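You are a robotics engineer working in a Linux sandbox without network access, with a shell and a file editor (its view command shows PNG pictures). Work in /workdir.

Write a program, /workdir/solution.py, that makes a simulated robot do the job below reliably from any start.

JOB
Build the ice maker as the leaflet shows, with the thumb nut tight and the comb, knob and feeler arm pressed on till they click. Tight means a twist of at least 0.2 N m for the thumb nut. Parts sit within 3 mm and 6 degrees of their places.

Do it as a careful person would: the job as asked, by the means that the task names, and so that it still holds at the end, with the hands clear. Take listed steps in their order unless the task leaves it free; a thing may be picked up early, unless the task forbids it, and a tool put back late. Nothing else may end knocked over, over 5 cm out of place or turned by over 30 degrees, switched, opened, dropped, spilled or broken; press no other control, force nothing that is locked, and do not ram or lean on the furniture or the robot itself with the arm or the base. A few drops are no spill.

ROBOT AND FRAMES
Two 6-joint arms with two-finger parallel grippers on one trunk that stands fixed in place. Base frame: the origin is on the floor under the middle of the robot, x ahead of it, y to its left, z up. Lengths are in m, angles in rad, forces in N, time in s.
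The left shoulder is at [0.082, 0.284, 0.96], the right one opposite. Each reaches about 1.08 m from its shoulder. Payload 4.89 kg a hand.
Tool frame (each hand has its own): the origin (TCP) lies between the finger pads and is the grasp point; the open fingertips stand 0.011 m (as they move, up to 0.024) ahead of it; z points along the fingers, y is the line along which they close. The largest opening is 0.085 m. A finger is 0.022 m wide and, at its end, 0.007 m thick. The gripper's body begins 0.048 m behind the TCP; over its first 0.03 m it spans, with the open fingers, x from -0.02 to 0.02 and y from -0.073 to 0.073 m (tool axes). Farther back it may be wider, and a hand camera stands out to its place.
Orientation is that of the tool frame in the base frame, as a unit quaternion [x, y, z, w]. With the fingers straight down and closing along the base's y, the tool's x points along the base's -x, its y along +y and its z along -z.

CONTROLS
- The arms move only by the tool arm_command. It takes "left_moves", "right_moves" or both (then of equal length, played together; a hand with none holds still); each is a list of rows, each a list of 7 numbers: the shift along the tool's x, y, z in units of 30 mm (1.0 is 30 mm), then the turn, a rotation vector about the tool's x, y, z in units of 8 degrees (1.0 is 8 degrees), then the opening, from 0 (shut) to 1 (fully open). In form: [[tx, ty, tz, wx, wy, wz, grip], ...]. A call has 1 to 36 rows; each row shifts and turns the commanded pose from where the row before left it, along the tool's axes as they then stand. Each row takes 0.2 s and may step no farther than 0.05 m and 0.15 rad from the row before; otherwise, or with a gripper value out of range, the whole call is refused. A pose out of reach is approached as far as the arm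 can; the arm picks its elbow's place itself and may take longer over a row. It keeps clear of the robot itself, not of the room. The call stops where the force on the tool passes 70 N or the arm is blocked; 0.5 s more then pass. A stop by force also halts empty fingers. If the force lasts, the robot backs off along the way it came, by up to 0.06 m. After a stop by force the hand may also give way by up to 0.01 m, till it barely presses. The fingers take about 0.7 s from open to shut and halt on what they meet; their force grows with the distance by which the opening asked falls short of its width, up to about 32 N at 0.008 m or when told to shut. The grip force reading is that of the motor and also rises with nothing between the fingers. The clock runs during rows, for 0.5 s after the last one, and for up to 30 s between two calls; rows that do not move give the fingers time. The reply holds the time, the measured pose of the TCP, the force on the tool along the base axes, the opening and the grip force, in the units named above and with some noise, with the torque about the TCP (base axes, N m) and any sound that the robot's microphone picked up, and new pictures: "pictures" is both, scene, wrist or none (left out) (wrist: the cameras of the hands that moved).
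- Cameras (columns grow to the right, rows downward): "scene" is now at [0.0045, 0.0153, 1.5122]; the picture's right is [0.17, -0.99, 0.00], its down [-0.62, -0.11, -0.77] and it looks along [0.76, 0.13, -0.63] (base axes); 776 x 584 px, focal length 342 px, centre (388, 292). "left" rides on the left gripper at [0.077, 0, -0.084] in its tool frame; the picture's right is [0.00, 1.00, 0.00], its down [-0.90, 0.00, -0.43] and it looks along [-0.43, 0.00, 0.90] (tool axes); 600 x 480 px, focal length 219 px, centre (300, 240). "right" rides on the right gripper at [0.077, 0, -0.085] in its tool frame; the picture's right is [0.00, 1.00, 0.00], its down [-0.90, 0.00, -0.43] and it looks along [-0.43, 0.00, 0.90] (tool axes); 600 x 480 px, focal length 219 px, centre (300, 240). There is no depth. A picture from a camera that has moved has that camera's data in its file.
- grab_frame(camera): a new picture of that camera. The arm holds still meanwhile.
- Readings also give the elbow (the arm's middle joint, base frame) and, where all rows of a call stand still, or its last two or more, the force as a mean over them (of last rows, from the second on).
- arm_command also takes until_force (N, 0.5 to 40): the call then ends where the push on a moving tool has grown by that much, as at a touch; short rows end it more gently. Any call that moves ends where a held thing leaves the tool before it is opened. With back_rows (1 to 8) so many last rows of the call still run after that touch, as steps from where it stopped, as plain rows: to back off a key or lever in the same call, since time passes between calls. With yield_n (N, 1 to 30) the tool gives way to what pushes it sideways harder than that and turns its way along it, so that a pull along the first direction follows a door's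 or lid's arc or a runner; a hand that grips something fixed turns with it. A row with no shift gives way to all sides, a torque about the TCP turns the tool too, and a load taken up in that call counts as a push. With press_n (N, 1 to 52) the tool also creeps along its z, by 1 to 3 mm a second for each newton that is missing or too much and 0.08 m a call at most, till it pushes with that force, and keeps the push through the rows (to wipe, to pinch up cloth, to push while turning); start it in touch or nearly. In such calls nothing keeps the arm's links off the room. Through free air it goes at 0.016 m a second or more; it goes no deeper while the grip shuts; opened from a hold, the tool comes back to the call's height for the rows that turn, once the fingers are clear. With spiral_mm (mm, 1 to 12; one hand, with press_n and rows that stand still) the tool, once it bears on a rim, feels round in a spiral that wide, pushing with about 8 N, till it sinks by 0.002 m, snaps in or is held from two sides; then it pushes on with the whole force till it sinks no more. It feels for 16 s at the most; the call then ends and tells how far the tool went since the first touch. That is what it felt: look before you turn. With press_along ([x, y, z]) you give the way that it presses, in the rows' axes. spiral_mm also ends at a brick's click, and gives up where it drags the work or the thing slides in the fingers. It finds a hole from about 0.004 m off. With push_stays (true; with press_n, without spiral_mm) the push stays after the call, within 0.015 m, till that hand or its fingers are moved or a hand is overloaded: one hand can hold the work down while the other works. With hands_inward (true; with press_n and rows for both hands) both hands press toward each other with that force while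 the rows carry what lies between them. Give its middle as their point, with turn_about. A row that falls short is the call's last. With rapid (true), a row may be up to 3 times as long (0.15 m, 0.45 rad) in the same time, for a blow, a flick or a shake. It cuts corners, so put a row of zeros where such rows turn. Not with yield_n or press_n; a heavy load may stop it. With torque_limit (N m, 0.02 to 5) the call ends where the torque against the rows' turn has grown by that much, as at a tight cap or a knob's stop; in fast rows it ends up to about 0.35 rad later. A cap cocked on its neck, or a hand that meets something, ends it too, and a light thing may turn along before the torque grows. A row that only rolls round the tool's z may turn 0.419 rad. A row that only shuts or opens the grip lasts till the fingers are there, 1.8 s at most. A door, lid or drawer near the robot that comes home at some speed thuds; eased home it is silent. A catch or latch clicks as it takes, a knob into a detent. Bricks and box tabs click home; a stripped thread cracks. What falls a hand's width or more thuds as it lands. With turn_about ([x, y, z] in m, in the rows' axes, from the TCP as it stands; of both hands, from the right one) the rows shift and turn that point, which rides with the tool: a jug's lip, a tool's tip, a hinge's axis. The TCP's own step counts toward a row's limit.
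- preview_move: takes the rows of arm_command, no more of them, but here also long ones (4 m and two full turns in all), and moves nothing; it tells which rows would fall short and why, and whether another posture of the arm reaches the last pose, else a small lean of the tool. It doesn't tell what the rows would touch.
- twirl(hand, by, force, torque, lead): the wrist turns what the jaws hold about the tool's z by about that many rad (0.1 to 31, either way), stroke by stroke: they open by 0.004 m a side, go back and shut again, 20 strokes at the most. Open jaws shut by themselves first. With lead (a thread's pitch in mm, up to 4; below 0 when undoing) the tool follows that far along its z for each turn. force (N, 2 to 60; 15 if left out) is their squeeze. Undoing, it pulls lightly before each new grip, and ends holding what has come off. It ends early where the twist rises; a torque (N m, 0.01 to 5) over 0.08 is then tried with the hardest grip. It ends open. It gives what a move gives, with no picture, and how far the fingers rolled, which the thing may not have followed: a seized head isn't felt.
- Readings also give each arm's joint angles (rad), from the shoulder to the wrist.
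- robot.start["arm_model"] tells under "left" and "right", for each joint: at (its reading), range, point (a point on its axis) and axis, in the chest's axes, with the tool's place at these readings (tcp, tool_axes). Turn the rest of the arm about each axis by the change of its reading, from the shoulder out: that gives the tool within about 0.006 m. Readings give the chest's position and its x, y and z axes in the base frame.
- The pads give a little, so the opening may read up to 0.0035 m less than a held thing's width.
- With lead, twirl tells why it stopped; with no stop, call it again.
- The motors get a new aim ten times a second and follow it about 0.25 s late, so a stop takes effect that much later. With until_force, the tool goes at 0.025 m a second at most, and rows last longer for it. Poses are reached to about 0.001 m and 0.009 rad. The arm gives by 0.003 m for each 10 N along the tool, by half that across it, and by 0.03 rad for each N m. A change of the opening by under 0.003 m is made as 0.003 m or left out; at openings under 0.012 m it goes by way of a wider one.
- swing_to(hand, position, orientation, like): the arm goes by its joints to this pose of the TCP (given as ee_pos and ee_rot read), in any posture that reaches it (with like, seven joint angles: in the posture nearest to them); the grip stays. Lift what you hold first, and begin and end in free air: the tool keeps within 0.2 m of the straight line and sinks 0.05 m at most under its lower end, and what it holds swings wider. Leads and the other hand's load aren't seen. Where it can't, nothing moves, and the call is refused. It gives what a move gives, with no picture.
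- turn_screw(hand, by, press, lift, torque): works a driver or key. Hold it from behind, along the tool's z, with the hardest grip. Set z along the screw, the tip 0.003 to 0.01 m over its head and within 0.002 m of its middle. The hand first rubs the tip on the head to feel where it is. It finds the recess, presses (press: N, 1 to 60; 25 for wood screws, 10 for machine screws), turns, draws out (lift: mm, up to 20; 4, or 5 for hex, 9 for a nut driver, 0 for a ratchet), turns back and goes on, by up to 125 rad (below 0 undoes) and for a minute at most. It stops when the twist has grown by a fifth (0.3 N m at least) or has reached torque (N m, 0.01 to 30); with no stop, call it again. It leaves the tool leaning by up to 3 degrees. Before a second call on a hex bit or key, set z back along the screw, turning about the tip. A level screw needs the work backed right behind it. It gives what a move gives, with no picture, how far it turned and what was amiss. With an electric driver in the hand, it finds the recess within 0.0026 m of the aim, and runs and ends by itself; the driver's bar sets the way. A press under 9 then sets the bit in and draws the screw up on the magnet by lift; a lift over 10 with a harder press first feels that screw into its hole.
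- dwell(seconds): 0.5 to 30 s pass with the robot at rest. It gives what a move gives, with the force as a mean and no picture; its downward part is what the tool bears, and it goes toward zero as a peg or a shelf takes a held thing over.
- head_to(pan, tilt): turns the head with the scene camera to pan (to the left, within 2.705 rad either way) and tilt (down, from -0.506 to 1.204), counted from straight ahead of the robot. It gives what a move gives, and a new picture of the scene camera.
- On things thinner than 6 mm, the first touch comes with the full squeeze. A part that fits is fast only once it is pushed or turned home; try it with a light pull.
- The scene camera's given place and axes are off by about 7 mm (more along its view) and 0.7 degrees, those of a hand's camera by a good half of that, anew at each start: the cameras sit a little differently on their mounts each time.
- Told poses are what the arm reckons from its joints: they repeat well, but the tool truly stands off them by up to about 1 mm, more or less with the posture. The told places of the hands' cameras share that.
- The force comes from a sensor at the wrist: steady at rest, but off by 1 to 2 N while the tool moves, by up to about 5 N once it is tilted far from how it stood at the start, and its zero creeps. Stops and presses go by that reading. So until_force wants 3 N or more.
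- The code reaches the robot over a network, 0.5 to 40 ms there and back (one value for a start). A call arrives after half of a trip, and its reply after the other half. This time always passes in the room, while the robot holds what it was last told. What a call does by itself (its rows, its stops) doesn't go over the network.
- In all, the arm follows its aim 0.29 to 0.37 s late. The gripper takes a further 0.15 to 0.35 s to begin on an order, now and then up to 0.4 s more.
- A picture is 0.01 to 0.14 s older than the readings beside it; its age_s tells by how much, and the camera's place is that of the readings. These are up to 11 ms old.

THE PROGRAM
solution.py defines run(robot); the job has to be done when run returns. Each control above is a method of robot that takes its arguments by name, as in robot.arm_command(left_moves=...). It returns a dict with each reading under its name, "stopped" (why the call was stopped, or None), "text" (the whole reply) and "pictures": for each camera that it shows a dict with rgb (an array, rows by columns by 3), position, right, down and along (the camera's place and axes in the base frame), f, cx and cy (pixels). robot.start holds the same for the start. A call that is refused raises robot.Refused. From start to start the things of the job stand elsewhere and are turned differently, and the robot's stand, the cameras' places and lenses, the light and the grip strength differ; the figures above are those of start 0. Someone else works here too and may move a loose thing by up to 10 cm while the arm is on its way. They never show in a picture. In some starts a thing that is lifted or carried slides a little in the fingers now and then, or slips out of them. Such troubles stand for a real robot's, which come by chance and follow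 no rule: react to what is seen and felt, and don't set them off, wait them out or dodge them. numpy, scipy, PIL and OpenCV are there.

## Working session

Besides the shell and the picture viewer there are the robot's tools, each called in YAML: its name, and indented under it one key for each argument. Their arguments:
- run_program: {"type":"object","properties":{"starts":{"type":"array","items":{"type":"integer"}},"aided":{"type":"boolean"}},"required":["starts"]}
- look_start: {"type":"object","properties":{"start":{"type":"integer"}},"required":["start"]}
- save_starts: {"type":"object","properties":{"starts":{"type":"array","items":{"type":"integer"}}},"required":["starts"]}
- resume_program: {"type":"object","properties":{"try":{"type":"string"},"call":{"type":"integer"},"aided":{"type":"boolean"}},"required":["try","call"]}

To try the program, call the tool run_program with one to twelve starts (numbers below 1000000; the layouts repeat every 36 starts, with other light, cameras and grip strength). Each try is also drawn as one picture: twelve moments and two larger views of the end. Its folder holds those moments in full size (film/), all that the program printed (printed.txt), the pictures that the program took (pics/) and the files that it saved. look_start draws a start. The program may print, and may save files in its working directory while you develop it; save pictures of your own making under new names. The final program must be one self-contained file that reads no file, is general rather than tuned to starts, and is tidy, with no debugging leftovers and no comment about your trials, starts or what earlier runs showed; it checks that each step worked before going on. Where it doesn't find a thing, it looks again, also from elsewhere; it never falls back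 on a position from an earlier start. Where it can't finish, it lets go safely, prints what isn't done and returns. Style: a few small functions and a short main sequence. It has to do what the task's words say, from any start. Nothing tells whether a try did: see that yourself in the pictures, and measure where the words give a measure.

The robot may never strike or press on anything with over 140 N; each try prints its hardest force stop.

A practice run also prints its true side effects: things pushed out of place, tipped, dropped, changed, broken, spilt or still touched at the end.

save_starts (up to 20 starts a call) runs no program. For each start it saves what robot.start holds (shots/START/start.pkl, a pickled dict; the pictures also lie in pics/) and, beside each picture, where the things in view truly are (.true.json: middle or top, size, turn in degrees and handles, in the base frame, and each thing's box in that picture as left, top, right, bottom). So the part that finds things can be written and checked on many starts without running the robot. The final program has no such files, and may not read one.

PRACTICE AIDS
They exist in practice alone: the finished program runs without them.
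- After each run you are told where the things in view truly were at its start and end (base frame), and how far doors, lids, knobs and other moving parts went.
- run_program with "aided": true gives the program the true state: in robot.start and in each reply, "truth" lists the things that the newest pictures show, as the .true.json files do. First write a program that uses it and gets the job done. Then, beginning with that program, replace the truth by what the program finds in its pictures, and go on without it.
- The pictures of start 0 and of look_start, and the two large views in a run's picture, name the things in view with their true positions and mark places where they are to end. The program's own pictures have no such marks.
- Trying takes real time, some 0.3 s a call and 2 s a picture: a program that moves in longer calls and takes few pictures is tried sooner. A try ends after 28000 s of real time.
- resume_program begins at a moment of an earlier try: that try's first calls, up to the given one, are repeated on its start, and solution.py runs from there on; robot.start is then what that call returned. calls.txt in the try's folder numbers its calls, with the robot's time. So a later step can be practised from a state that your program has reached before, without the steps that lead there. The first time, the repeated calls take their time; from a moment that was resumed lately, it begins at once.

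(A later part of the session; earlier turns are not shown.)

run_program:
  starts: [0,19,27,9]
  aided: true

```text
start 0: the program ran to its end; ended at 1578 s after 536 calls; force stops 0; side effects: none; picture: runs/026_start0/film.png
truly, at the start (base frame, m): ejector rake middle [0.716, 0.378, 0.9], turned 158.0 degrees; fill cup middle [0.636, 0.039, 0.908], turned 102.0 degrees; mold thermostat middle [0.841, 0.334, 0.893], turned 44.0 degrees; drive module middle [0.853, -0.094, 0.91], turned 21.0 degrees; head cover middle [0.782, -0.269, 0.905], turned -66.0 degrees; stripper comb middle [0.718, 0.553, 0.893], turned -129.0 degrees; thumb nut middle [0.659, -0.107, 0.893], turned 66.0 degrees; size knob middle [0.76, -0.059, 0.892], turned -51.0 degrees; feeler arm middle [0.663, 0.171, 0.894], turned -92.0 degrees
truly, at the end (base frame, m): ejector rake middle [0.784, 0.127, 0.934], turned -89.0 degrees; fill cup middle [0.782, 0.228, 0.928], turned -89.0 degrees; head cover middle [0.786, 0.018, 0.931], turned -89.0 degrees; stripper comb middle [0.689, 0.576, 0.893], turned -120.0 degrees; thumb nut middle [0.824, 0.018, 0.96], turned 132.0 degrees; size knob middle [0.778, 0.014, 0.959], turned 8.0 degrees; feeler arm middle [0.718, 0.102, 0.92], turned -89.0 degrees; bread roll middle [0.87, 0.56, 0.908]; start relay middle [0.943, -0.551, 1.025], turned -90.0 degrees; door switch middle [0.939, -0.554, 0.966], turned -89.0 degrees
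truly, parts that move: relay drawer slides from 0 (shut) to 110 (open) mm: 0 at the start, 0 to 0 on the way, 0 at the end; door switch drawer slides from 0 (shut) to 110 (open) mm: 0 at the start, 0 to 0 on the way, 0 at the end; union drawer slides from 0 (shut) to 110 (open) mm: 0 at the start, 0 to 0 on the way, 0 at the end; overload drawer slides from 0 (shut) to 110 (open) mm: -0 at the start, -0 to -0 on the way, -0 at the end; sandwich press switch turns from -7 (shut) to 7 (open) degrees: -7 at the start, -7 to -7 on the way, -7 at the end; sandwich press plate turns from 0 (shut) to 100 (open) degrees: -0 at the start, -0 to -0 on the way, -0 at the end
Trouble: the ejector rake has slipped out of the fingers.
Trouble: the stripper comb has slipped out of the fingers.
Trouble: the stripper comb cannot be taken as it lies.
Trouble: enough.
FAILED stripper comb enough
Trouble: the thermostat has slipped out of the fingers.
Trouble: the thumb nut has slipped out of the fingers.
Trouble: the thumb nut is not where it was.
Trouble: the size knob has been moved.
Trouble: the feeler arm has slipped out of the fingers.
Trouble: the feeler arm is not seen in its place.

start 19: the program ran to its end; ended at 1693 s after 585 calls; force stops 0; side effects: none; picture: runs/026_start19/film.png
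truly, at the start (base frame, m): ejector rake middle [0.754, 0.311, 0.9], turned 174.0 degrees; fill cup middle [0.882, 0.245, 0.908], turned -23.0 degrees; mold thermostat middle [0.722, 0.142, 0.893], turned -173.0 degrees; drive module middle [0.777, -0.146, 0.91], turned 22.0 degrees; head cover middle [0.831, -0.243, 0.905], turned -57.0 degrees; stripper comb middle [0.719, 0.479, 0.893], turned 144.0 degrees; thumb nut middle [0.904, -0.141, 0.893], turned 2.0 degrees; size knob middle [0.664, -0.141, 0.892], turned 80.0 degrees; feeler arm middle [0.674, 0.008, 0.894], turned -119.0 degrees
truly, at the end (base frame, m): ejector rake middle [0.814, 0.052, 0.934], turned -94.0 degrees; fill cup middle [0.822, 0.153, 0.928], turned -94.0 degrees; mold thermostat middle [0.735, -0.008, 0.893], turned -43.0 degrees; drive module middle [0.789, -0.123, 0.907], turned 2.0 degrees; head cover middle [0.805, -0.058, 0.931], turned -95.0 degrees; stripper comb middle [0.788, 0.06, 0.922], turned -94.0 degrees; thumb nut middle [0.843, -0.061, 0.96], turned -9.0 degrees; size knob middle [0.798, -0.06, 0.959], turned -41.0 degrees; feeler arm middle [0.62, -0.015, 0.891], turned -133.0 degrees; bread roll middle [0.92, 0.51, 0.908]
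truly, parts that move: sandwich press switch turns from -7 (shut) to 7 (open) degrees: -7 at the start, -7 to -7 on the way, -7 at the end; relay drawer slides from 0 (shut) to 110 (open) mm: 0 at the start, 0 to 0 on the way, 0 at the end; door switch drawer slides from 0 (shut) to 110 (open) mm: 0 at the start, 0 to 0 on the way, 0 at the end; union drawer slides from 0 (shut) to 110 (open) mm: 0 at the start, 0 to 0 on the way, 0 at the end; overload drawer slides from 0 (shut) to 110 (open) mm: -0 at the start, -0 to -0 on the way, -0 at the end; o-ring drawer slides from 0 (shut) to 110 (open) mm: 0 at the start, 0 to 0 on the way, 0 at the end
Trouble: the thermostat has slipped out of the fingers.
Trouble: the thermostat cannot be taken as it lies.
Trouble: enough.
FAILED thermostat enough
Trouble: the drive module has slipped out of the fingers.
Trouble: the drive module cannot be taken as it lies.
Trouble: enough.
FAILED drive module enough
Trouble: the head cover has slipped out of the fingers.
Trouble: the head cover has been moved.
Trouble: the size knob has slipped out of the fingers.
Trouble: the size knob has not clicked.
FAILED size knob the size knob has not clicked
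Trouble: the feeler arm has slipped out of the fingers.
Trouble: the feeler arm cannot be taken as it lies.
Trouble: enough.
FAILED feeler arm enough

start 27: the program ran to its end; ended at 1354 s after 518 calls; force stops 0; side effects: none; picture: runs/026_start27/film.png
truly, at the start (base frame, m): ejector rake middle [0.645, 0.296, 0.9], turned 80.0 degrees; fill cup middle [0.846, 0.308, 0.908], turned -175.0 degrees; mold thermostat middle [0.87, 0.173, 0.893], turned -179.0 degrees; drive module middle [0.737, -0.109, 0.91], turned 77.0 degrees; head cover middle [0.753, -0.251, 0.905], turned -75.0 degrees; stripper comb middle [0.713, 0.47, 0.893], turned -102.0 degrees; thumb nut middle [0.684, -0.07, 0.893], turned -179.0 degrees; size knob middle [0.866, -0.042, 0.892], turned -11.0 degrees; feeler arm middle [0.617, 0.058, 0.894], turned 32.0 degrees; ice mold middle [0.774, 0.12, 0.926], turned -90.0 degrees
truly, at the end (base frame, m): ejector rake middle [0.785, 0.128, 0.934], turned -90.0 degrees; fill cup middle [0.784, 0.23, 0.928], turned -90.0 degrees; mold thermostat middle [0.86, 0.245, 0.893], turned 95.0 degrees; head cover middle [0.785, 0.02, 0.931], turned -92.0 degrees; stripper comb middle [0.758, 0.135, 0.922], turned -90.0 degrees; thumb nut middle [0.823, 0.019, 0.96], turned -159.0 degrees; size knob middle [0.777, 0.016, 0.959], turned 1.0 degrees; feeler arm middle [0.718, 0.105, 0.92], turned -90.0 degrees; bread roll middle [0.87, 0.56, 0.908]; start relay middle [0.943, -0.552, 1.025], turned -90.0 degrees; door switch middle [0.939, -0.554, 0.966], turned -89.0 degrees
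truly, parts that move: relay drawer slides from 0 (shut) to 110 (open) mm: 0 at the start, 0 to 0 on the way, 0 at the end; door switch drawer slides from 0 (shut) to 110 (open) mm: 0 at the start, 0 to 0 on the way, 0 at the end; union drawer slides from 0 (shut) to 110 (open) mm: 0 at the start, 0 to 0 on the way, 0 at the end; overload drawer slides from 0 (shut) to 110 (open) mm: -0 at the start, -0 to -0 on the way, -0 at the end; sandwich press switch turns from -7 (shut) to 7 (open) degrees: -7 at the start, -7 to -7 on the way, -7 at the end
Trouble: the fill cup has slipped out of the fingers.
Trouble: the thermostat has slipped out of the fingers.
Trouble: the thermostat has been moved.
Trouble: the thermostat was not gripped properly.
Trouble: the thermostat is not where it was.
Trouble: the thermostat cannot be taken as it lies.
Trouble: enough.
FAILED thermostat enough
Trouble: the drive module has slipped out of the fingers.
Trouble: the thumb nut has slipped out of the fingers.
Trouble: the thumb nut cannot be taken as it lies.
Trouble: the thumb nut is not seen in its place.
Trouble: the thumb nut cannot be taken as it lies.
Trouble: enough.
FAILED thumb nut enough
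Trouble: the feeler arm has slipped out of the fingers.
Trouble: the feeler arm cannot be taken as it lies.

start 9: the program ran to its end; ended at 1083 s after 389 calls; force stops 0; side effects: none; picture: runs/026_start9/film.png
truly, at the start (base frame, m): ejector rake middle [0.673, 0.253, 0.9], turned -91.0 degrees; fill cup middle [0.782, 0.272, 0.908], turned 27.0 degrees; mold thermostat middle [0.897, 0.378, 0.893], turned 135.0 degrees; drive module middle [0.827, -0.15, 0.91], turned -72.0 degrees; head cover middle [0.736, -0.308, 0.905], turned -89.0 degrees; stripper comb middle [0.706, 0.483, 0.893], turned 134.0 degrees; thumb nut middle [0.896, -0.133, 0.893], turned 56.0 degrees; size knob middle [0.674, -0.086, 0.892], turned -143.0 degrees; feeler arm middle [0.717, 0.053, 0.894], turned -82.0 degrees
truly, at the end (base frame, m): ejector rake middle [0.813, 0.075, 0.934], turned -100.0 degrees; fill cup middle [0.83, 0.174, 0.928], turned -99.0 degrees; drive module middle [0.799, -0.033, 0.936], turned -99.0 degrees; head cover middle [0.794, -0.033, 0.931], turned -100.0 degrees; stripper comb middle [0.788, 0.085, 0.922], turned -99.0 degrees; thumb nut middle [0.832, -0.04, 0.96], turned 24.0 degrees; size knob middle [0.626, 0.027, 0.892], turned 11.0 degrees; feeler arm middle [0.689, 0.057, 0.893], turned -101.0 degrees; bread roll middle [0.92, 0.51, 0.908]
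truly, parts that move: sandwich press switch turns from -7 (shut) to 7 (open) degrees: -7 at the start, -7 to -7 on the way, -7 at the end; relay drawer slides from 0 (shut) to 110 (open) mm: 0 at the start, 0 to 0 on the way, 0 at the end; door switch drawer slides from 0 (shut) to 110 (open) mm: 0 at the start, 0 to 0 on the way, 0 at the end; union drawer slides from 0 (shut) to 110 (open) mm: 0 at the start, 0 to 0 on the way, 0 at the end; overload drawer slides from 0 (shut) to 110 (open) mm: -0 at the start, -0 to -0 on the way, -0 at the end; o-ring drawer slides from 0 (shut) to 110 (open) mm: 0 at the start, 0 to 0 on the way, 0 at the end
Trouble: the drive module has slipped out of the fingers.
Trouble: the size knob has been moved.
Trouble: the size knob has slipped out of the fingers.
Trouble: the size knob cannot be taken as it lies.
Trouble: enough.
FAILED size knob enough
Trouble: the feeler arm has slipped out of the fingers.
Trouble: the feeler arm cannot be taken as it lies.
Trouble: enough.
FAILED feeler arm enough
```

```bash
cd /workdir; for r in 0 19 27 9; do echo "--- $r"; ./lg 026_start$r 130 | grep "DROP\|TRUTH\|Trouble\|FAILED\|==set_down" | sed 's/Trouble: the//; s/array//; s/  */ /g' | grep -v "slipped\|enough" | uniq; done
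```

```text
--- 0
DROP ejector rake [ 758.93 233.3 986.2 -0.25 -0.19 -136.06]
 TRUTH ejector rake [0.742, 0.258, 0.907] tilt 4 | found (([742., 257., 907.]), 5)
==set_down 45 left [720.06 253.5 885. 0. 0. 90.56]
 TRUTH stripper comb [0.689, 0.576, 0.893] tilt 180 | found (([690., 576., 894.]), 179)
 stripper comb cannot be taken as it lies.
 TRUTH stripper comb [0.689, 0.576, 0.893] tilt 180 | found (([690., 576., 895.]), 178)
 stripper comb cannot be taken as it lies.
 TRUTH stripper comb [0.689, 0.576, 0.893] tilt 180 | found (([690., 576., 894.]), 178)
 stripper comb cannot be taken as it lies.
 TRUTH stripper comb [0.689, 0.576, 0.893] tilt 180 | found (([690., 576., 894.]), 178)
 stripper comb cannot be taken as it lies.
DROP thermostat [749.41 18. 983.6 -0.08 -0.54 90.06]
 TRUTH mold thermostat [0.747, 0.019, 0.921] tilt 55 | found (([744., 16., 922.]), 56)
==set_down 179 left [700. -20. 885. 0. 0. 45.54]
DROP thumb nut [768.56 -23.49 984.6 -0.58 -1.37 -2.06]
 TRUTH thumb nut [0.637, -0.204, 0.897] tilt 90 | found (([ 641., -207., 896.]), 158)
==set_down 308 right [ 634.95 -193.28 897.3 41.42 82.92 -41.42]
 thumb nut is not where it was.
 TRUTH thumb nut [0.636, -0.188, 0.896] tilt 50 | found (([ 636., -189., 898.]), 50)
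==set_down 335 right [ 640. -180. 885. 0. 0. 156.96]
 size knob has been moved.
 TRUTH feeler arm [0.664, 0.084, 0.892] tilt 178 | found (([664., 83., 894.]), 0)
 feeler arm is not seen in its place.
 TRUTH feeler arm [0.717, 0.105, 0.911] tilt 162 | found (([719., 105., 912.]), 157)
==set_down 478 right [ 704.16 92.41 1024.2 -47.7 -80.53 -47.7 ]
==set_down 494 left [ 661.6 56.98 885. -0. -0. -106.28]
--- 19
DROP thermostat [ 755.14 2.36 985.1 -0.05 -0.15 -115.89]
 TRUTH mold thermostat [0.737, -0.011, 0.893] tilt 90 | found (([735., -12., 890.]), 118)
 thermostat cannot be taken as it lies.
 TRUTH mold thermostat [0.737, -0.011, 0.893] tilt 90 | found (([734., -14., 893.]), 96)
 thermostat cannot be taken as it lies.
 TRUTH mold thermostat [0.737, -0.011, 0.893] tilt 90 | found (([734., -14., 892.]), 94)
 thermostat cannot be taken as it lies.
 TRUTH mold thermostat [0.737, -0.011, 0.893] tilt 90 | found (([734., -14., 892.]), 95)
 thermostat cannot be taken as it lies.
DROP drive module [ 792.27 -114.15 985.6 -0.08 -0.22 -20.2 ]
 TRUTH drive module [0.783, -0.126, 0.907] tilt 90 | found (([ 785., -141., 905.]), 90)
 drive module cannot be taken as it lies.
 TRUTH drive module [0.783, -0.126, 0.907] tilt 90 | found (([ 785., -140., 906.]), 91)
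 drive module cannot be taken as it lies.
 TRUTH drive module [0.783, -0.126, 0.907] tilt 90 | found (([ 790., -140., 908.]), 91)
 drive module cannot be taken as it lies.
 TRUTH drive module [0.783, -0.126, 0.907] tilt 90 | found (([ 789., -126., 909.]), 89)
 drive module cannot be taken as it lies.
DROP head cover [804.46 -59.32 985.7 0.08 0.1 -89.89]
==set_down 247 right [ 787.09 -244.53 937. -37.77 104.19 -104.19]
==set_down 263 right [ 795.12 -245.76 904.48 -21.08 7.73 -39.79]
 head cover has been moved.
DROP size knob [796.41 -60.61 985.3 -0.03 -0.11 25.19]
 TRUTH size knob [0.736, -0.153, 0.896] tilt 90 | found (([ 738., -150., 901.]), 74)
==set_down 360 right [ 742.6 -161.02 889.16 16.98 -20.63 -120.15]
 size knob has not clicked.
FAILED size knob the size knob has not clicked
==set_down 515 left [ 648.33 -57.51 885. -0. -0. -118.84]
DROP feeler arm [739.69 -33.07 985.92 0.07 -0.44 -94.62]
 TRUTH feeler arm [0.7, 0.01, 0.894] tilt 0 | found (([700., 11., 894.]), 0)
==set_down 548 left [ 670.49 -38.64 885. -0. -0. -116.71]
 TRUTH feeler arm [0.62, -0.015, 0.891] tilt 90 | found (([615., -19., 891.]), 89)
 feeler arm cannot be taken as it lies.
 TRUTH feeler arm [0.62, -0.015, 0.891] tilt 90 | found (([620., -16., 891.]), 88)
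 feeler arm cannot be taken as it lies.
 TRUTH feeler arm [0.62, -0.015, 0.891] tilt 90 | found (([620., -16., 891.]), 90)
 feeler arm cannot be taken as it lies.
--- 27
DROP fill cup [ 795.71 247.17 985. -0.06 0.11 -103.07]
 TRUTH fill cup [0.771, 0.4, 0.908] tilt 180 | found (([771., 400., 907.]), 179)
==set_down 68 left [781.55 376.04 904. 14.09 120.19 120.19]
==set_down 81 left [786.86 398.37 885. 0. 0. 166.62]
DROP thermostat [842.83 136.51 984.9 0.14 0.05 155.96]
 TRUTH mold thermostat [0.86, 0.139, 0.893] tilt 90 | found (([857., 135., 894.]), 41)
==set_down 168 left [860. 100. 885. 0. 0. 66.48]
 thermostat has been moved.
 thermostat was not gripped properly.
 TRUTH mold thermostat [0.853, 0.096, 0.893] tilt 90 | found (([854., 96., 895.]), 116)
==set_down 216 left [ 860.54 229.51 900.3 -101.24 -62.43 -36. ]
 thermostat is not where it was.
 TRUTH mold thermostat [0.86, 0.245, 0.893] tilt 90 | found (([857., 244., 888.]), 91)
 thermostat cannot be taken as it lies.
 TRUTH mold thermostat [0.86, 0.245, 0.893] tilt 90 | found (([857., 244., 889.]), 89)
 thermostat cannot be taken as it lies.
DROP drive module [785.1 5.51 985.6 -0.1 -0.13 -76.45]
 TRUTH drive module [0.758, -0.082, 0.907] tilt 90 | found (([758., -83., 906.]), 89)
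==set_down 287 right [763.03 -83.33 885. 0. 0. -47.7 ]
DROP thumb nut [794.86 1.5 985.7 -0. -0.23 -0.8 ]
 thumb nut cannot be taken as it lies.
 thumb nut is not seen in its place.
 TRUTH thumb nut [0.823, 0.019, 0.96] tilt 180 | found (([822., 18., 961.]), 177)
 thumb nut cannot be taken as it lies.
 TRUTH thumb nut [0.823, 0.019, 0.96] tilt 180 | found (([823., 18., 960.]), 177)
 thumb nut cannot be taken as it lies.
DROP feeler arm [701.3 68.65 985.08 -0.12 0.05 -8.83]
 TRUTH feeler arm [0.634, 0.071, 0.894] tilt 0 | found (([635., 70., 890.]), 176)
 feeler arm cannot be taken as it lies.
 TRUTH feeler arm [0.634, 0.071, 0.894] tilt 0 | found (([634., 70., 894.]), 0)
--- 9
==set_down 23 left [688.55 -5.09 885. 0. 0. -82.52]
DROP drive module [799.67 -43.19 985.1 -0.09 -0.09 -90.34]
 TRUTH drive module [0.824, -0.107, 0.903] tilt 153 | found (([ 825., -107., 901.]), 154)
==set_down 180 right [ 822.53 -145.47 904.7 -89.95 3.5 -3.5 ]
==set_down 195 right [ 822.98 -130.02 892.38 -21.96 1.71 -8.81]
 size knob has been moved.
DROP size knob [786.92 -34.39 983.9 -0.11 0.16 20.96]
 TRUTH size knob [0.626, 0.027, 0.892] tilt 0 | found (([785., 31., 928.]), 58)
 size knob cannot be taken as it lies.
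 TRUTH size knob [0.626, 0.027, 0.892] tilt 0 | found (([802., 129., 936.]), 67)
 size knob cannot be taken as it lies.
 TRUTH size knob [0.626, 0.027, 0.892] tilt 0 | found (([794., 73., 929.]), 159)
 size knob cannot be taken as it lies.
 TRUTH size knob [0.626, 0.027, 0.892] tilt 0 | found (([799., 91., 920.]), 39)
 size knob cannot be taken as it lies.
DROP feeler arm [732.33 -1.53 984.73 0.05 0.19 -99.17]
 TRUTH feeler arm [0.689, 0.057, 0.893] tilt 90 | found (([690., 57., 893.]), 92)
 feeler arm cannot be taken as it lies.
 TRUTH feeler arm [0.689, 0.057, 0.893] tilt 90 | found (([690., 57., 894.]), 97)
 feeler arm cannot be taken as it lies.
 TRUTH feeler arm [0.689, 0.057, 0.893] tilt 90 | found (([690., 57., 894.]), 96)
 feeler arm cannot be taken as it lies.
 TRUTH feeler arm [0.689, 0.057, 0.893] tilt 90 | found (([690., 57., 894.]), 97)
 feeler arm cannot be taken as it lies.
```

```bash
cd /workdir && ls && cat mk.sh && wc -l src/*.py && cat src/a_geometry.py src/b_parts.py
```

```text
__pycache__
arm.py
ba.py
data
dbg.py
dev.py
dims.pkl
dry.py
e.py
e1.py
e2.py
e3.py
e4.py
e5.py
e6.py
e7.py
ed.py
empty.py
fitdims.py
fitgrip.py
grip.pkl
h1.py
h1a.txt
h1b.txt
h2.py
h3.py
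h4.py
h5.py
h6.py
h7.py
h8.py
layouts.pkl
layouts.txt
lg
lib.py
log.txt
mk.sh
mkdrops.py
mkx.py
mv.py
mvs.py
mvs.txt
o1.txt
pics
q1.py
q10.py
q11.py
q12.py
q13.py
q2.py
q3.py
q4.py
q5.py
q6.py
q7.py
q8.py
q9.py
rect.py
refit.py
runs
sheet.py
shots
sol.py
solution.py
src
src_old
src_old2
src_old3
st.py
stands.py
start0
sv.py
sv2.py
t.py
t1.py
t2.py
tri.py
v
vis.py
x1.py
x2.py
x3.py
#!/bin/bash
cd /workdir; cat src/[a-h]_*.py > sol.py
if [ "$1" = final ]; then cp sol.py solution.py; elif [ -n "$1" ]; then cat sol.py src/hooks.py $2 > solution.py; fi
  172 src/a_geometry.py
  140 src/b_parts.py
  196 src/c_vision.py
  179 src/d_search.py
  148 src/e_arm.py
  208 src/f_plan.py
  302 src/g_bench.py
   16 src/h_main.py
   61 src/hooks.py
 1422 total
"""Builds the ice maker of the leaflet, part by part.

Every part is found by laying a model of its edges on the hand cameras' pictures. It is then
gripped from above, measured again in the fingers, lowered into its place and checked.
Lengths are in mm and angles in degrees; a pose is a 4 x 4 matrix.
"""
from contextlib import suppress
from dataclasses import dataclass
from functools import cache, cached_property
from itertools import product

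import cv2
import numpy as np
from numpy.linalg import inv, norm
from scipy.spatial import ConvexHull
from scipy.spatial.transform import Rotation

COUNTER = 885.0


class Mishap(Exception):
    """A step did not work out."""


class Moved(Mishap):
    """A thing was found again in another place."""


class Astray(Mishap):
    """A thing has to be looked for, first of all near this pose."""

    def __init__(self, part, near, what):
        super().__init__(f"the {part.name} {what}")
        self.part, self.near = part, near


# ---------------------------------------------------------------- poses and solids

def pose(shift=(0, 0, 0), turn=(0, 0, 0)):
    T = np.eye(4)
    T[:3, :3] = Rotation.from_rotvec(turn, degrees=True).as_matrix()
    T[:3, 3] = shift
    return T


def flat(x=0, y=0, z=0, yaw=0):
    return pose((x, y, z), (0, 0, yaw))


def turn_of(T):
    return Rotation.from_matrix(T[:3, :3]).as_rotvec(degrees=True)


def yaw_of(T):
    return np.degrees(np.arctan2(T[1, 0], T[0, 0]))


def tilt_of(T):
    return np.degrees(np.arccos(np.clip(T[2, 2], -1, 1)))


def carry(T, points):
    return np.asarray(points) @ T[:3, :3].T + T[:3, 3]


def unit(v):
    return v / (norm(v, axis=-1, keepdims=True) + 1e-12)


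def oblong(x0, x1, y0, y1, z):
    return np.array([(x0, y0, z), (x1, y0, z), (x1, y1, z), (x0, y1, z)], float)


def circle(x, y, r, z, corners=32):
    a = np.arange(corners) * 2 * np.pi / corners
    return np.c_[x + r * np.cos(a), y + r * np.sin(a), np.full(corners, z)]


def box(x0, x1, y0, y1, z0, z1):
    return oblong(x0, x1, y0, y1, z0), oblong(x0, x1, y0, y1, z1)


def disc(x, y, r, z0, z1):
    return circle(x, y, r, z0), circle(x, y, r, z1)


def slab(x0, x1, outline):
    return tuple(np.array([(x, y, z) for y, z in outline], float) for x in (x0, x1))


class Shape:
    """Convex prisms and level marks on them, with points strung along their edges."""

    def __init__(self, solids, marks=(), blank=None, gap=2.0):
        planes, edges, self.first = [], [], []
        for low, high in solids:
            low2, high2 = np.roll(low, -1, 0), np.roll(high, -1, 0)
            cap = unit(np.cross(low[1] - low[0], low[2] - low[1]))
            normals = np.vstack([unit(np.cross(low2 - low, high - low)), cap, cap])
            on = np.vstack([low, low[0], high[0]])
            normals *= np.sign(((on - (low + high).mean(0) / 2) * normals).sum(1))[:, None]
            self.first.append(len(planes))
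            planes += list(np.c_[normals, (normals * on).sum(1)])
            side = normals[:-2]
            for a, b, other in ((low, low2, normals[-2]), (high, high2, normals[-1]),
                                (low, high, np.roll(side, 1, 0))):
                edges.append(np.stack([a, b, side, other + 0 * side], 1))
        for mark in marks:
            up = 0 * mark + (0, 0, 1)
            edges.append(np.stack([mark, np.roll(mark, -1, 0), up, up], 1))
        self.planes, edges = np.array(planes), np.vstack(edges)
        self.corners = np.vstack([np.vstack(solid) for solid in solids])
        self.middle = (self.corners.min(0) + self.corners.max(0)) / 2

        counts = np.maximum(1, norm(edges[:, 1] - edges[:, 0], axis=1) / gap).round().astype(int)
        a, b, n1, n2 = np.repeat(edges, counts, 0).transpose(1, 0, 2)
        points = a + (b - a) * np.concatenate([(np.arange(n) + 0.5) / n for n in counts])[:, None]
        bend = (n1 * n2).sum(1)
        beyond = [self.holds(points + 0.4 * way) for way in (n1 + n2, n1 - n2, n2 - n1)]
        keep = (beyond[0] == beyond[1]) & (beyond[0] == beyond[2]) | (bend > 0.85)
        if blank:
            keep &= ~Shape([blank], gap=99).holds(points)
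        self.points, self.along = points[keep], unit(b - a)[keep]
        self.faces = n1[keep], n2[keep]
        self.inner = self.points - 1.2 * (n1 + n2)[keep]
        self.rounded = ((bend > 0.85) & (bend < 0.9999))[keep]

    def holds(self, points, margin=0.0):
        over = points @ self.planes[:, :3].T - self.planes[:, 3]
        return (np.maximum.reduceat(over, self.first, 1) < margin).any(1)

    def hides(self, points, eye):
        rate = (eye - points) @ self.planes[:, :3].T + 1e-12
        cut = (self.planes[:, 3] - 0.15 - points @ self.planes[:, :3].T) / rate
        enter = np.maximum.reduceat(np.where(rate < 0, cut, 0), self.first, 1)
        leave = np.minimum.reduceat(np.where(rate > 0, cut, 1), self.first, 1)
        return (enter < leave).any(1)

    def seen_from(self, eye):
        one, two = (((eye - self.points) * face).sum(1) > 0 for face in self.faces)
        k = np.flatnonzero(np.where(self.rounded, one != two, one | two))
        return k[~self.hides(self.points[k], eye)]


def clash(one, T1, two, T2, margin):
    """Whether two shapes at these poses come nearer to each other than the margin."""
    for a, b, T in ((one, two, inv(T1) @ T2), (two, one, inv(T2) @ T1)):
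        points = carry(T, b.points)
        near = ((points > a.corners.min(0) - margin) & (points < a.corners.max(0) + margin)).all(1)
        if near.any() and a.holds(points[near], margin).any():
            return True
    return False


def tip_length(width):
    """How far the fingertips stand ahead of the TCP; they swing forward as they close."""
    return np.sqrt(57 ** 2 - (width / 2 - 6.3) ** 2) - 33.2


@cache
def hand_shape(width):
    h, tip = width / 2, tip_length(width)
    solids = [box(-21, 21, -45, 45, -80, -47), box(-38, 38, -45, 45, -200, -78)]
    for s in (1, -1):
        solids += [box(-11.2, 11.2, s * h, s * (h + 6.7), tip - 38, tip),
                   box(-8.5, 8.5, s * (h + 6.7), s * (h + 13.5), tip - 38, tip - 5.5),
                   slab(-19, 19, [(s * (h - 1), tip - 37), (s * (h + 15), tip - 36),
                                  (s * (h + 33), tip - 46), (s * 70, -78), (s * 4, -78)])]
    return Shape(solids, gap=3)


CAMERA = Shape([box(38, 105, -15, 15, -128, -86)], gap=5)


# ---------------------------------------------------------------- the kit

@dataclass(eq=False)
class Part:
    name: str
    shape: Shape
    tints: list                 # (colour, points that show it); no points stands for all over
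    grips: tuple                # fingertips' x, y, z, the yaw of their closing line, the width held
    pinches: tuple = ()         # the same for the middle of two faces that can be taken from any side
    place: tuple = (0, 0, 0)    # of its origin, in the mold's frame
    entry: float = 0.0          # how far above its place it is clear of what it goes into
    proud: float = 0.0          # how far above its place it stops before it is pressed or screwed
    slack: float = 2.5          # how much higher than that it may stop and still be on its way in
    play: float = 12.0          # how much wider than the part the fingers open
    period: int = 360           # the turn after which it looks the same; 0 if it is round
    plain: float = 0.45         # the least merit at which it counts as seen

    def tints_seen_from(self, eye):
        for colour, points in self.tints:
            points = self.shape.inner if points is None else points
            yield colour, points[~self.shape.hides(points + 8 * unit(eye - points), eye)]


def row(xs, y, z):
    return np.array([(x, y, z) for x in xs], float)


def mold_shape():
    solids = [box(-79, 79, -38, -33.7, 0, 35.5), box(-79, 79, 33, 38, 0, 45.7), box(-78, 78, -33, 32, 0, 16),
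              box(-117.5, -86.5, -19.4, 19.4, 0, 35.7), box(85.3, 146.6, -55.7, 55.7, 0, 25),
              box(85.2, 106.6, -77.7, -55.8, 0, 25), box(93, 99, -70, -64, 25, 36.7),
              box(98.8, 139.2, -18.3, 26.3, 25, 30.7), disc(116, -36, 11.2, 25, 30.7),
              disc(116, 38, 4.8, 25, 63.5), disc(116, 38, 2.4, 63.5, 82.7)]
    for s in (1, -1):
        solids += [box(s * 79, s * 85, -38, 38, 0, 33.7), box(s * 46.4, s * 63.6, 38, 40.6, 29.7, 65.2)]
        solids += [slab(x, x + 6, [(s * 38, 33.7), (s * 38, 45.7), (s * 6.3, 45.7), (s * 4.4, 43.8),
                                   (s * 4.4, 33.7)]) for x in (-85, 79)]
    marks = [oblong(-114.9, -89.1, -16.8, 16.8, 35.7), oblong(100.6, 137.4, -16.5, 24.5, 30.7),
             circle(116, -36, 8.3, 30.7)]
    return Shape(solids, marks, blank=box(-80, 80, -35, 34, -1, 31))


def rake_shape():
    blade = [(-6, 8.9), (6, 8.9), (6, 19.6), (2.1, 30.8), (-2.1, 30.8), (-6, 19.6)]
    return Shape([box(-78.4, 78.4, -6, 6, 0, 8.9), box(-85, -78.4, -4, 4, 0, 7.8),
                  box(78.4, 85, -4, 4, 0, 7.8), box(85, 98, -3.4, 3.4, 0, 6.7)]
                 + [slab(x - 2.1, x + 2.1, blade) for x in 19.7 * np.arange(-3.5, 4)])


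def cup_shape():
    return Shape([box(-15, 15, -19, 19, 17, 45.9), box(-10.9, 10.9, -14.7, 14.7, 0, 17),
                  box(15, 29.1, -8, 8, 28.8, 30.8), box(15, 29.1, -8, -6, 30.8, 38.7),
                  box(15, 29.1, 6, 8, 30.8, 38.7)], [oblong(-12.8, 12.8, -16.8, 16.8, 45.9)])


def comb_shape():
    return Shape([box(-74.8, 74.8, -5.9, 5.9, 8, 16.8), box(-74.8, 74.8, -5.9, -2.8, 0, 8),
                  box(-74.8, 74.8, 2.8, 5.9, 0, 8)]
                 + [box(x - 4.9, x + 4.9, 5.9, 23.8, 14.5, 16.8) for x in 19.7 * np.arange(-3, 4)])


TABS = [box(x - 0.8, x + 0.8, -3.3, 3.3, 15.3, 23.3) for x in (-4, 4)]
TAB_ENDS = Shape(TABS, blank=box(-5.2, 5.2, -4, 4, 15, 23), gap=0.8)


def thermostat_shape():
    return Shape([disc(0, 0, 7.7, 0, 15.3), *TABS], [circle(0, 0, 7.7, 2.5)],
                 blank=box(-5.2, 5.2, -4, 4, 15, 18.5), gap=1.3)


def module_shape():
    return Shape([box(-17.8, 17.8, -19.7, 19.7, 0, 35.8), disc(0, -12, 4.1, 35.8, 40.2),
                  disc(0, -12, 3, 40.2, 50.4), box(-26.8, -17.8, -12.4, 4.4, 17.4, 23.5),
                  box(-26.8, -17.8, -12.4, -8.5, 8.3, 17.4), box(-26.8, -17.8, 0.5, 4.4, 8.3, 17.4)],
                 [oblong(-15.1, 15.1, 3.7, 12.1, 35.8)])


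def cover_shape():
    walls = [wall for s in (1, -1) for wall in (box(s * 25, s * 27, -52, 52, 0, 38.3),
                                                box(-25, 25, s * 50, s * 52, 0, 38.3))]
    return Shape([box(-27, 27, -52, 52, 38.3, 40.3), *walls],
                 [circle(0, 37.9, 3.3, 40.3), circle(3, -8.1, 4.6, 40.3)])


def nut_shape():
    return Shape([disc(0, 0, 12.3, 6.2, 16.8), disc(0, 0, 4.9, 0, 6.2)], [circle(0, 0, 3.1, 16.8)])


def knob_shape():
    return Shape([disc(0, 0, 11.1, 0, 13.6), (circle(0, 0, 11.1, 13.6), circle(0, 0, 10, 14.9))])


def feeler_shape():
    return Shape([box(-7.9, 7.9, -7.9, 7.9, 0, 17.3), box(-105.5, -7.9, -2.8, 2.8, 0.5, 12.1),
                  box(-139.2, -105.5, -7.6, 7.6, 0, 11.7)])


def round_grips(z, width):
    return tuple((0, 0, z, yaw, width) for yaw in range(0, 180, 15))


MOLD = Part("mold", mold_shape(),
            [("dark", row(range(-70, 71, 28), 18, 25)), ("pale", row((112, 126), -48, 25))],
            grips=((28, 0, 14, 90, 76), (0, 0, 14, 90, 76), (28, -2, 22, 90, 80)))
RAKE = Part("ejector rake", rake_shape(), [("pale", None), ("blue", row((90, 94), 0, 5))],
            grips=tuple((x, 0, 3, 90, 12) for x in (0, 39.4, -39.4)),
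            pinches=tuple((x, 0, 6, 90, 12) for x in (0, 39.4, -39.4)),
            place=(0, 0, 34.5), entry=12, slack=5, plain=0.3)
CUP = Part("fill cup", cup_shape(), [("pale", None)],
           grips=((0, 0, 23, 90, 38),), pinches=((0, 0, 31, 90, 38), (7, 0, 33, 0, 44.1)),
           place=(-102, 0, 20.5), entry=16, slack=7)
COMB = Part("stripper comb", comb_shape(), [("blue", None)],
            grips=((0, 18.3, 12, 0, 49.5), *((x, 9, 3, 90, 29.7) for x in (0, 39.4, -39.4))),
            pinches=((0, 22, 15.6, 0, 49.5), (0, 9, 13, 90, 29.7)),
            place=(0, -36, 28.5), entry=8, proud=1.5, play=3)
THERMOSTAT = Part("thermostat", thermostat_shape(), [("red", circle(0, 0, 5, 9, 6))],
                  grips=round_grips(7, 15.7), pinches=round_grips(11, 15.7),
                  place=(116, -36, 26.5), entry=5, period=180, plain=0.3)
MODULE = Part("drive module", module_shape(), [("dark", None), ("pale", row((-8, 8), 7, 35))],
              grips=((0, 0, 25.5, 0, 36), (2, 0, 12, 90, 39.6)),
              pinches=((0, 0, 22, 90, 39.6), (0, 0, 29, 0, 36), (-4.5, -4, 19, 0, 44.6)),
              place=(119, 4, 26.5), entry=9, slack=3.5)
COVER = Part("head cover", cover_shape(), [("pale", None), ("dark", np.array([(0, 37.8, 40), (3, -8.1, 40)]))],
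             grips=tuple((0, y, 23, 0, 54) for y in (0, 25, -25)),
             pinches=tuple((0, y, 22, 0, 54) for y in (0, 35, -35)),
             place=(116, 0, 26.5), entry=57, play=8)
NUT = Part("thumb nut", nut_shape(), [("gold", None)],
           grips=round_grips(4, 24.7), pinches=round_grips(11.5, 24.7),
           place=(116, 38, 66.5), entry=17, proud=6.5, slack=4.2, period=0, plain=0.35)
KNOB = Part("size knob", knob_shape(), [("blue", None)],
            grips=round_grips(3.5, 22), pinches=round_grips(9, 22),
            place=(119, -8, 66.5), entry=11, proud=2, slack=3.5, period=0)
FEELER = Part("feeler arm", feeler_shape(), [("pale", None)],
              grips=((-29, 0, 2.5, 90, 5.6), (-70, 0, 2.5, 90, 5.6)),
              pinches=((0, 0, 10, 90, 15.8), (-50, 0, 7, 90, 5.6), (-122, 0, 7, 90, 15.2), (0, 0, 15, 0, 15.8)),
              place=(96, -67, 26), entry=11, proud=2, slack=3.5, play=11)
STEPS = (RAKE, CUP, COMB, THERMOSTAT, MODULE, COVER, NUT, KNOB, FEELER)
CLICKING = (COMB, KNOB, FEELER)
```

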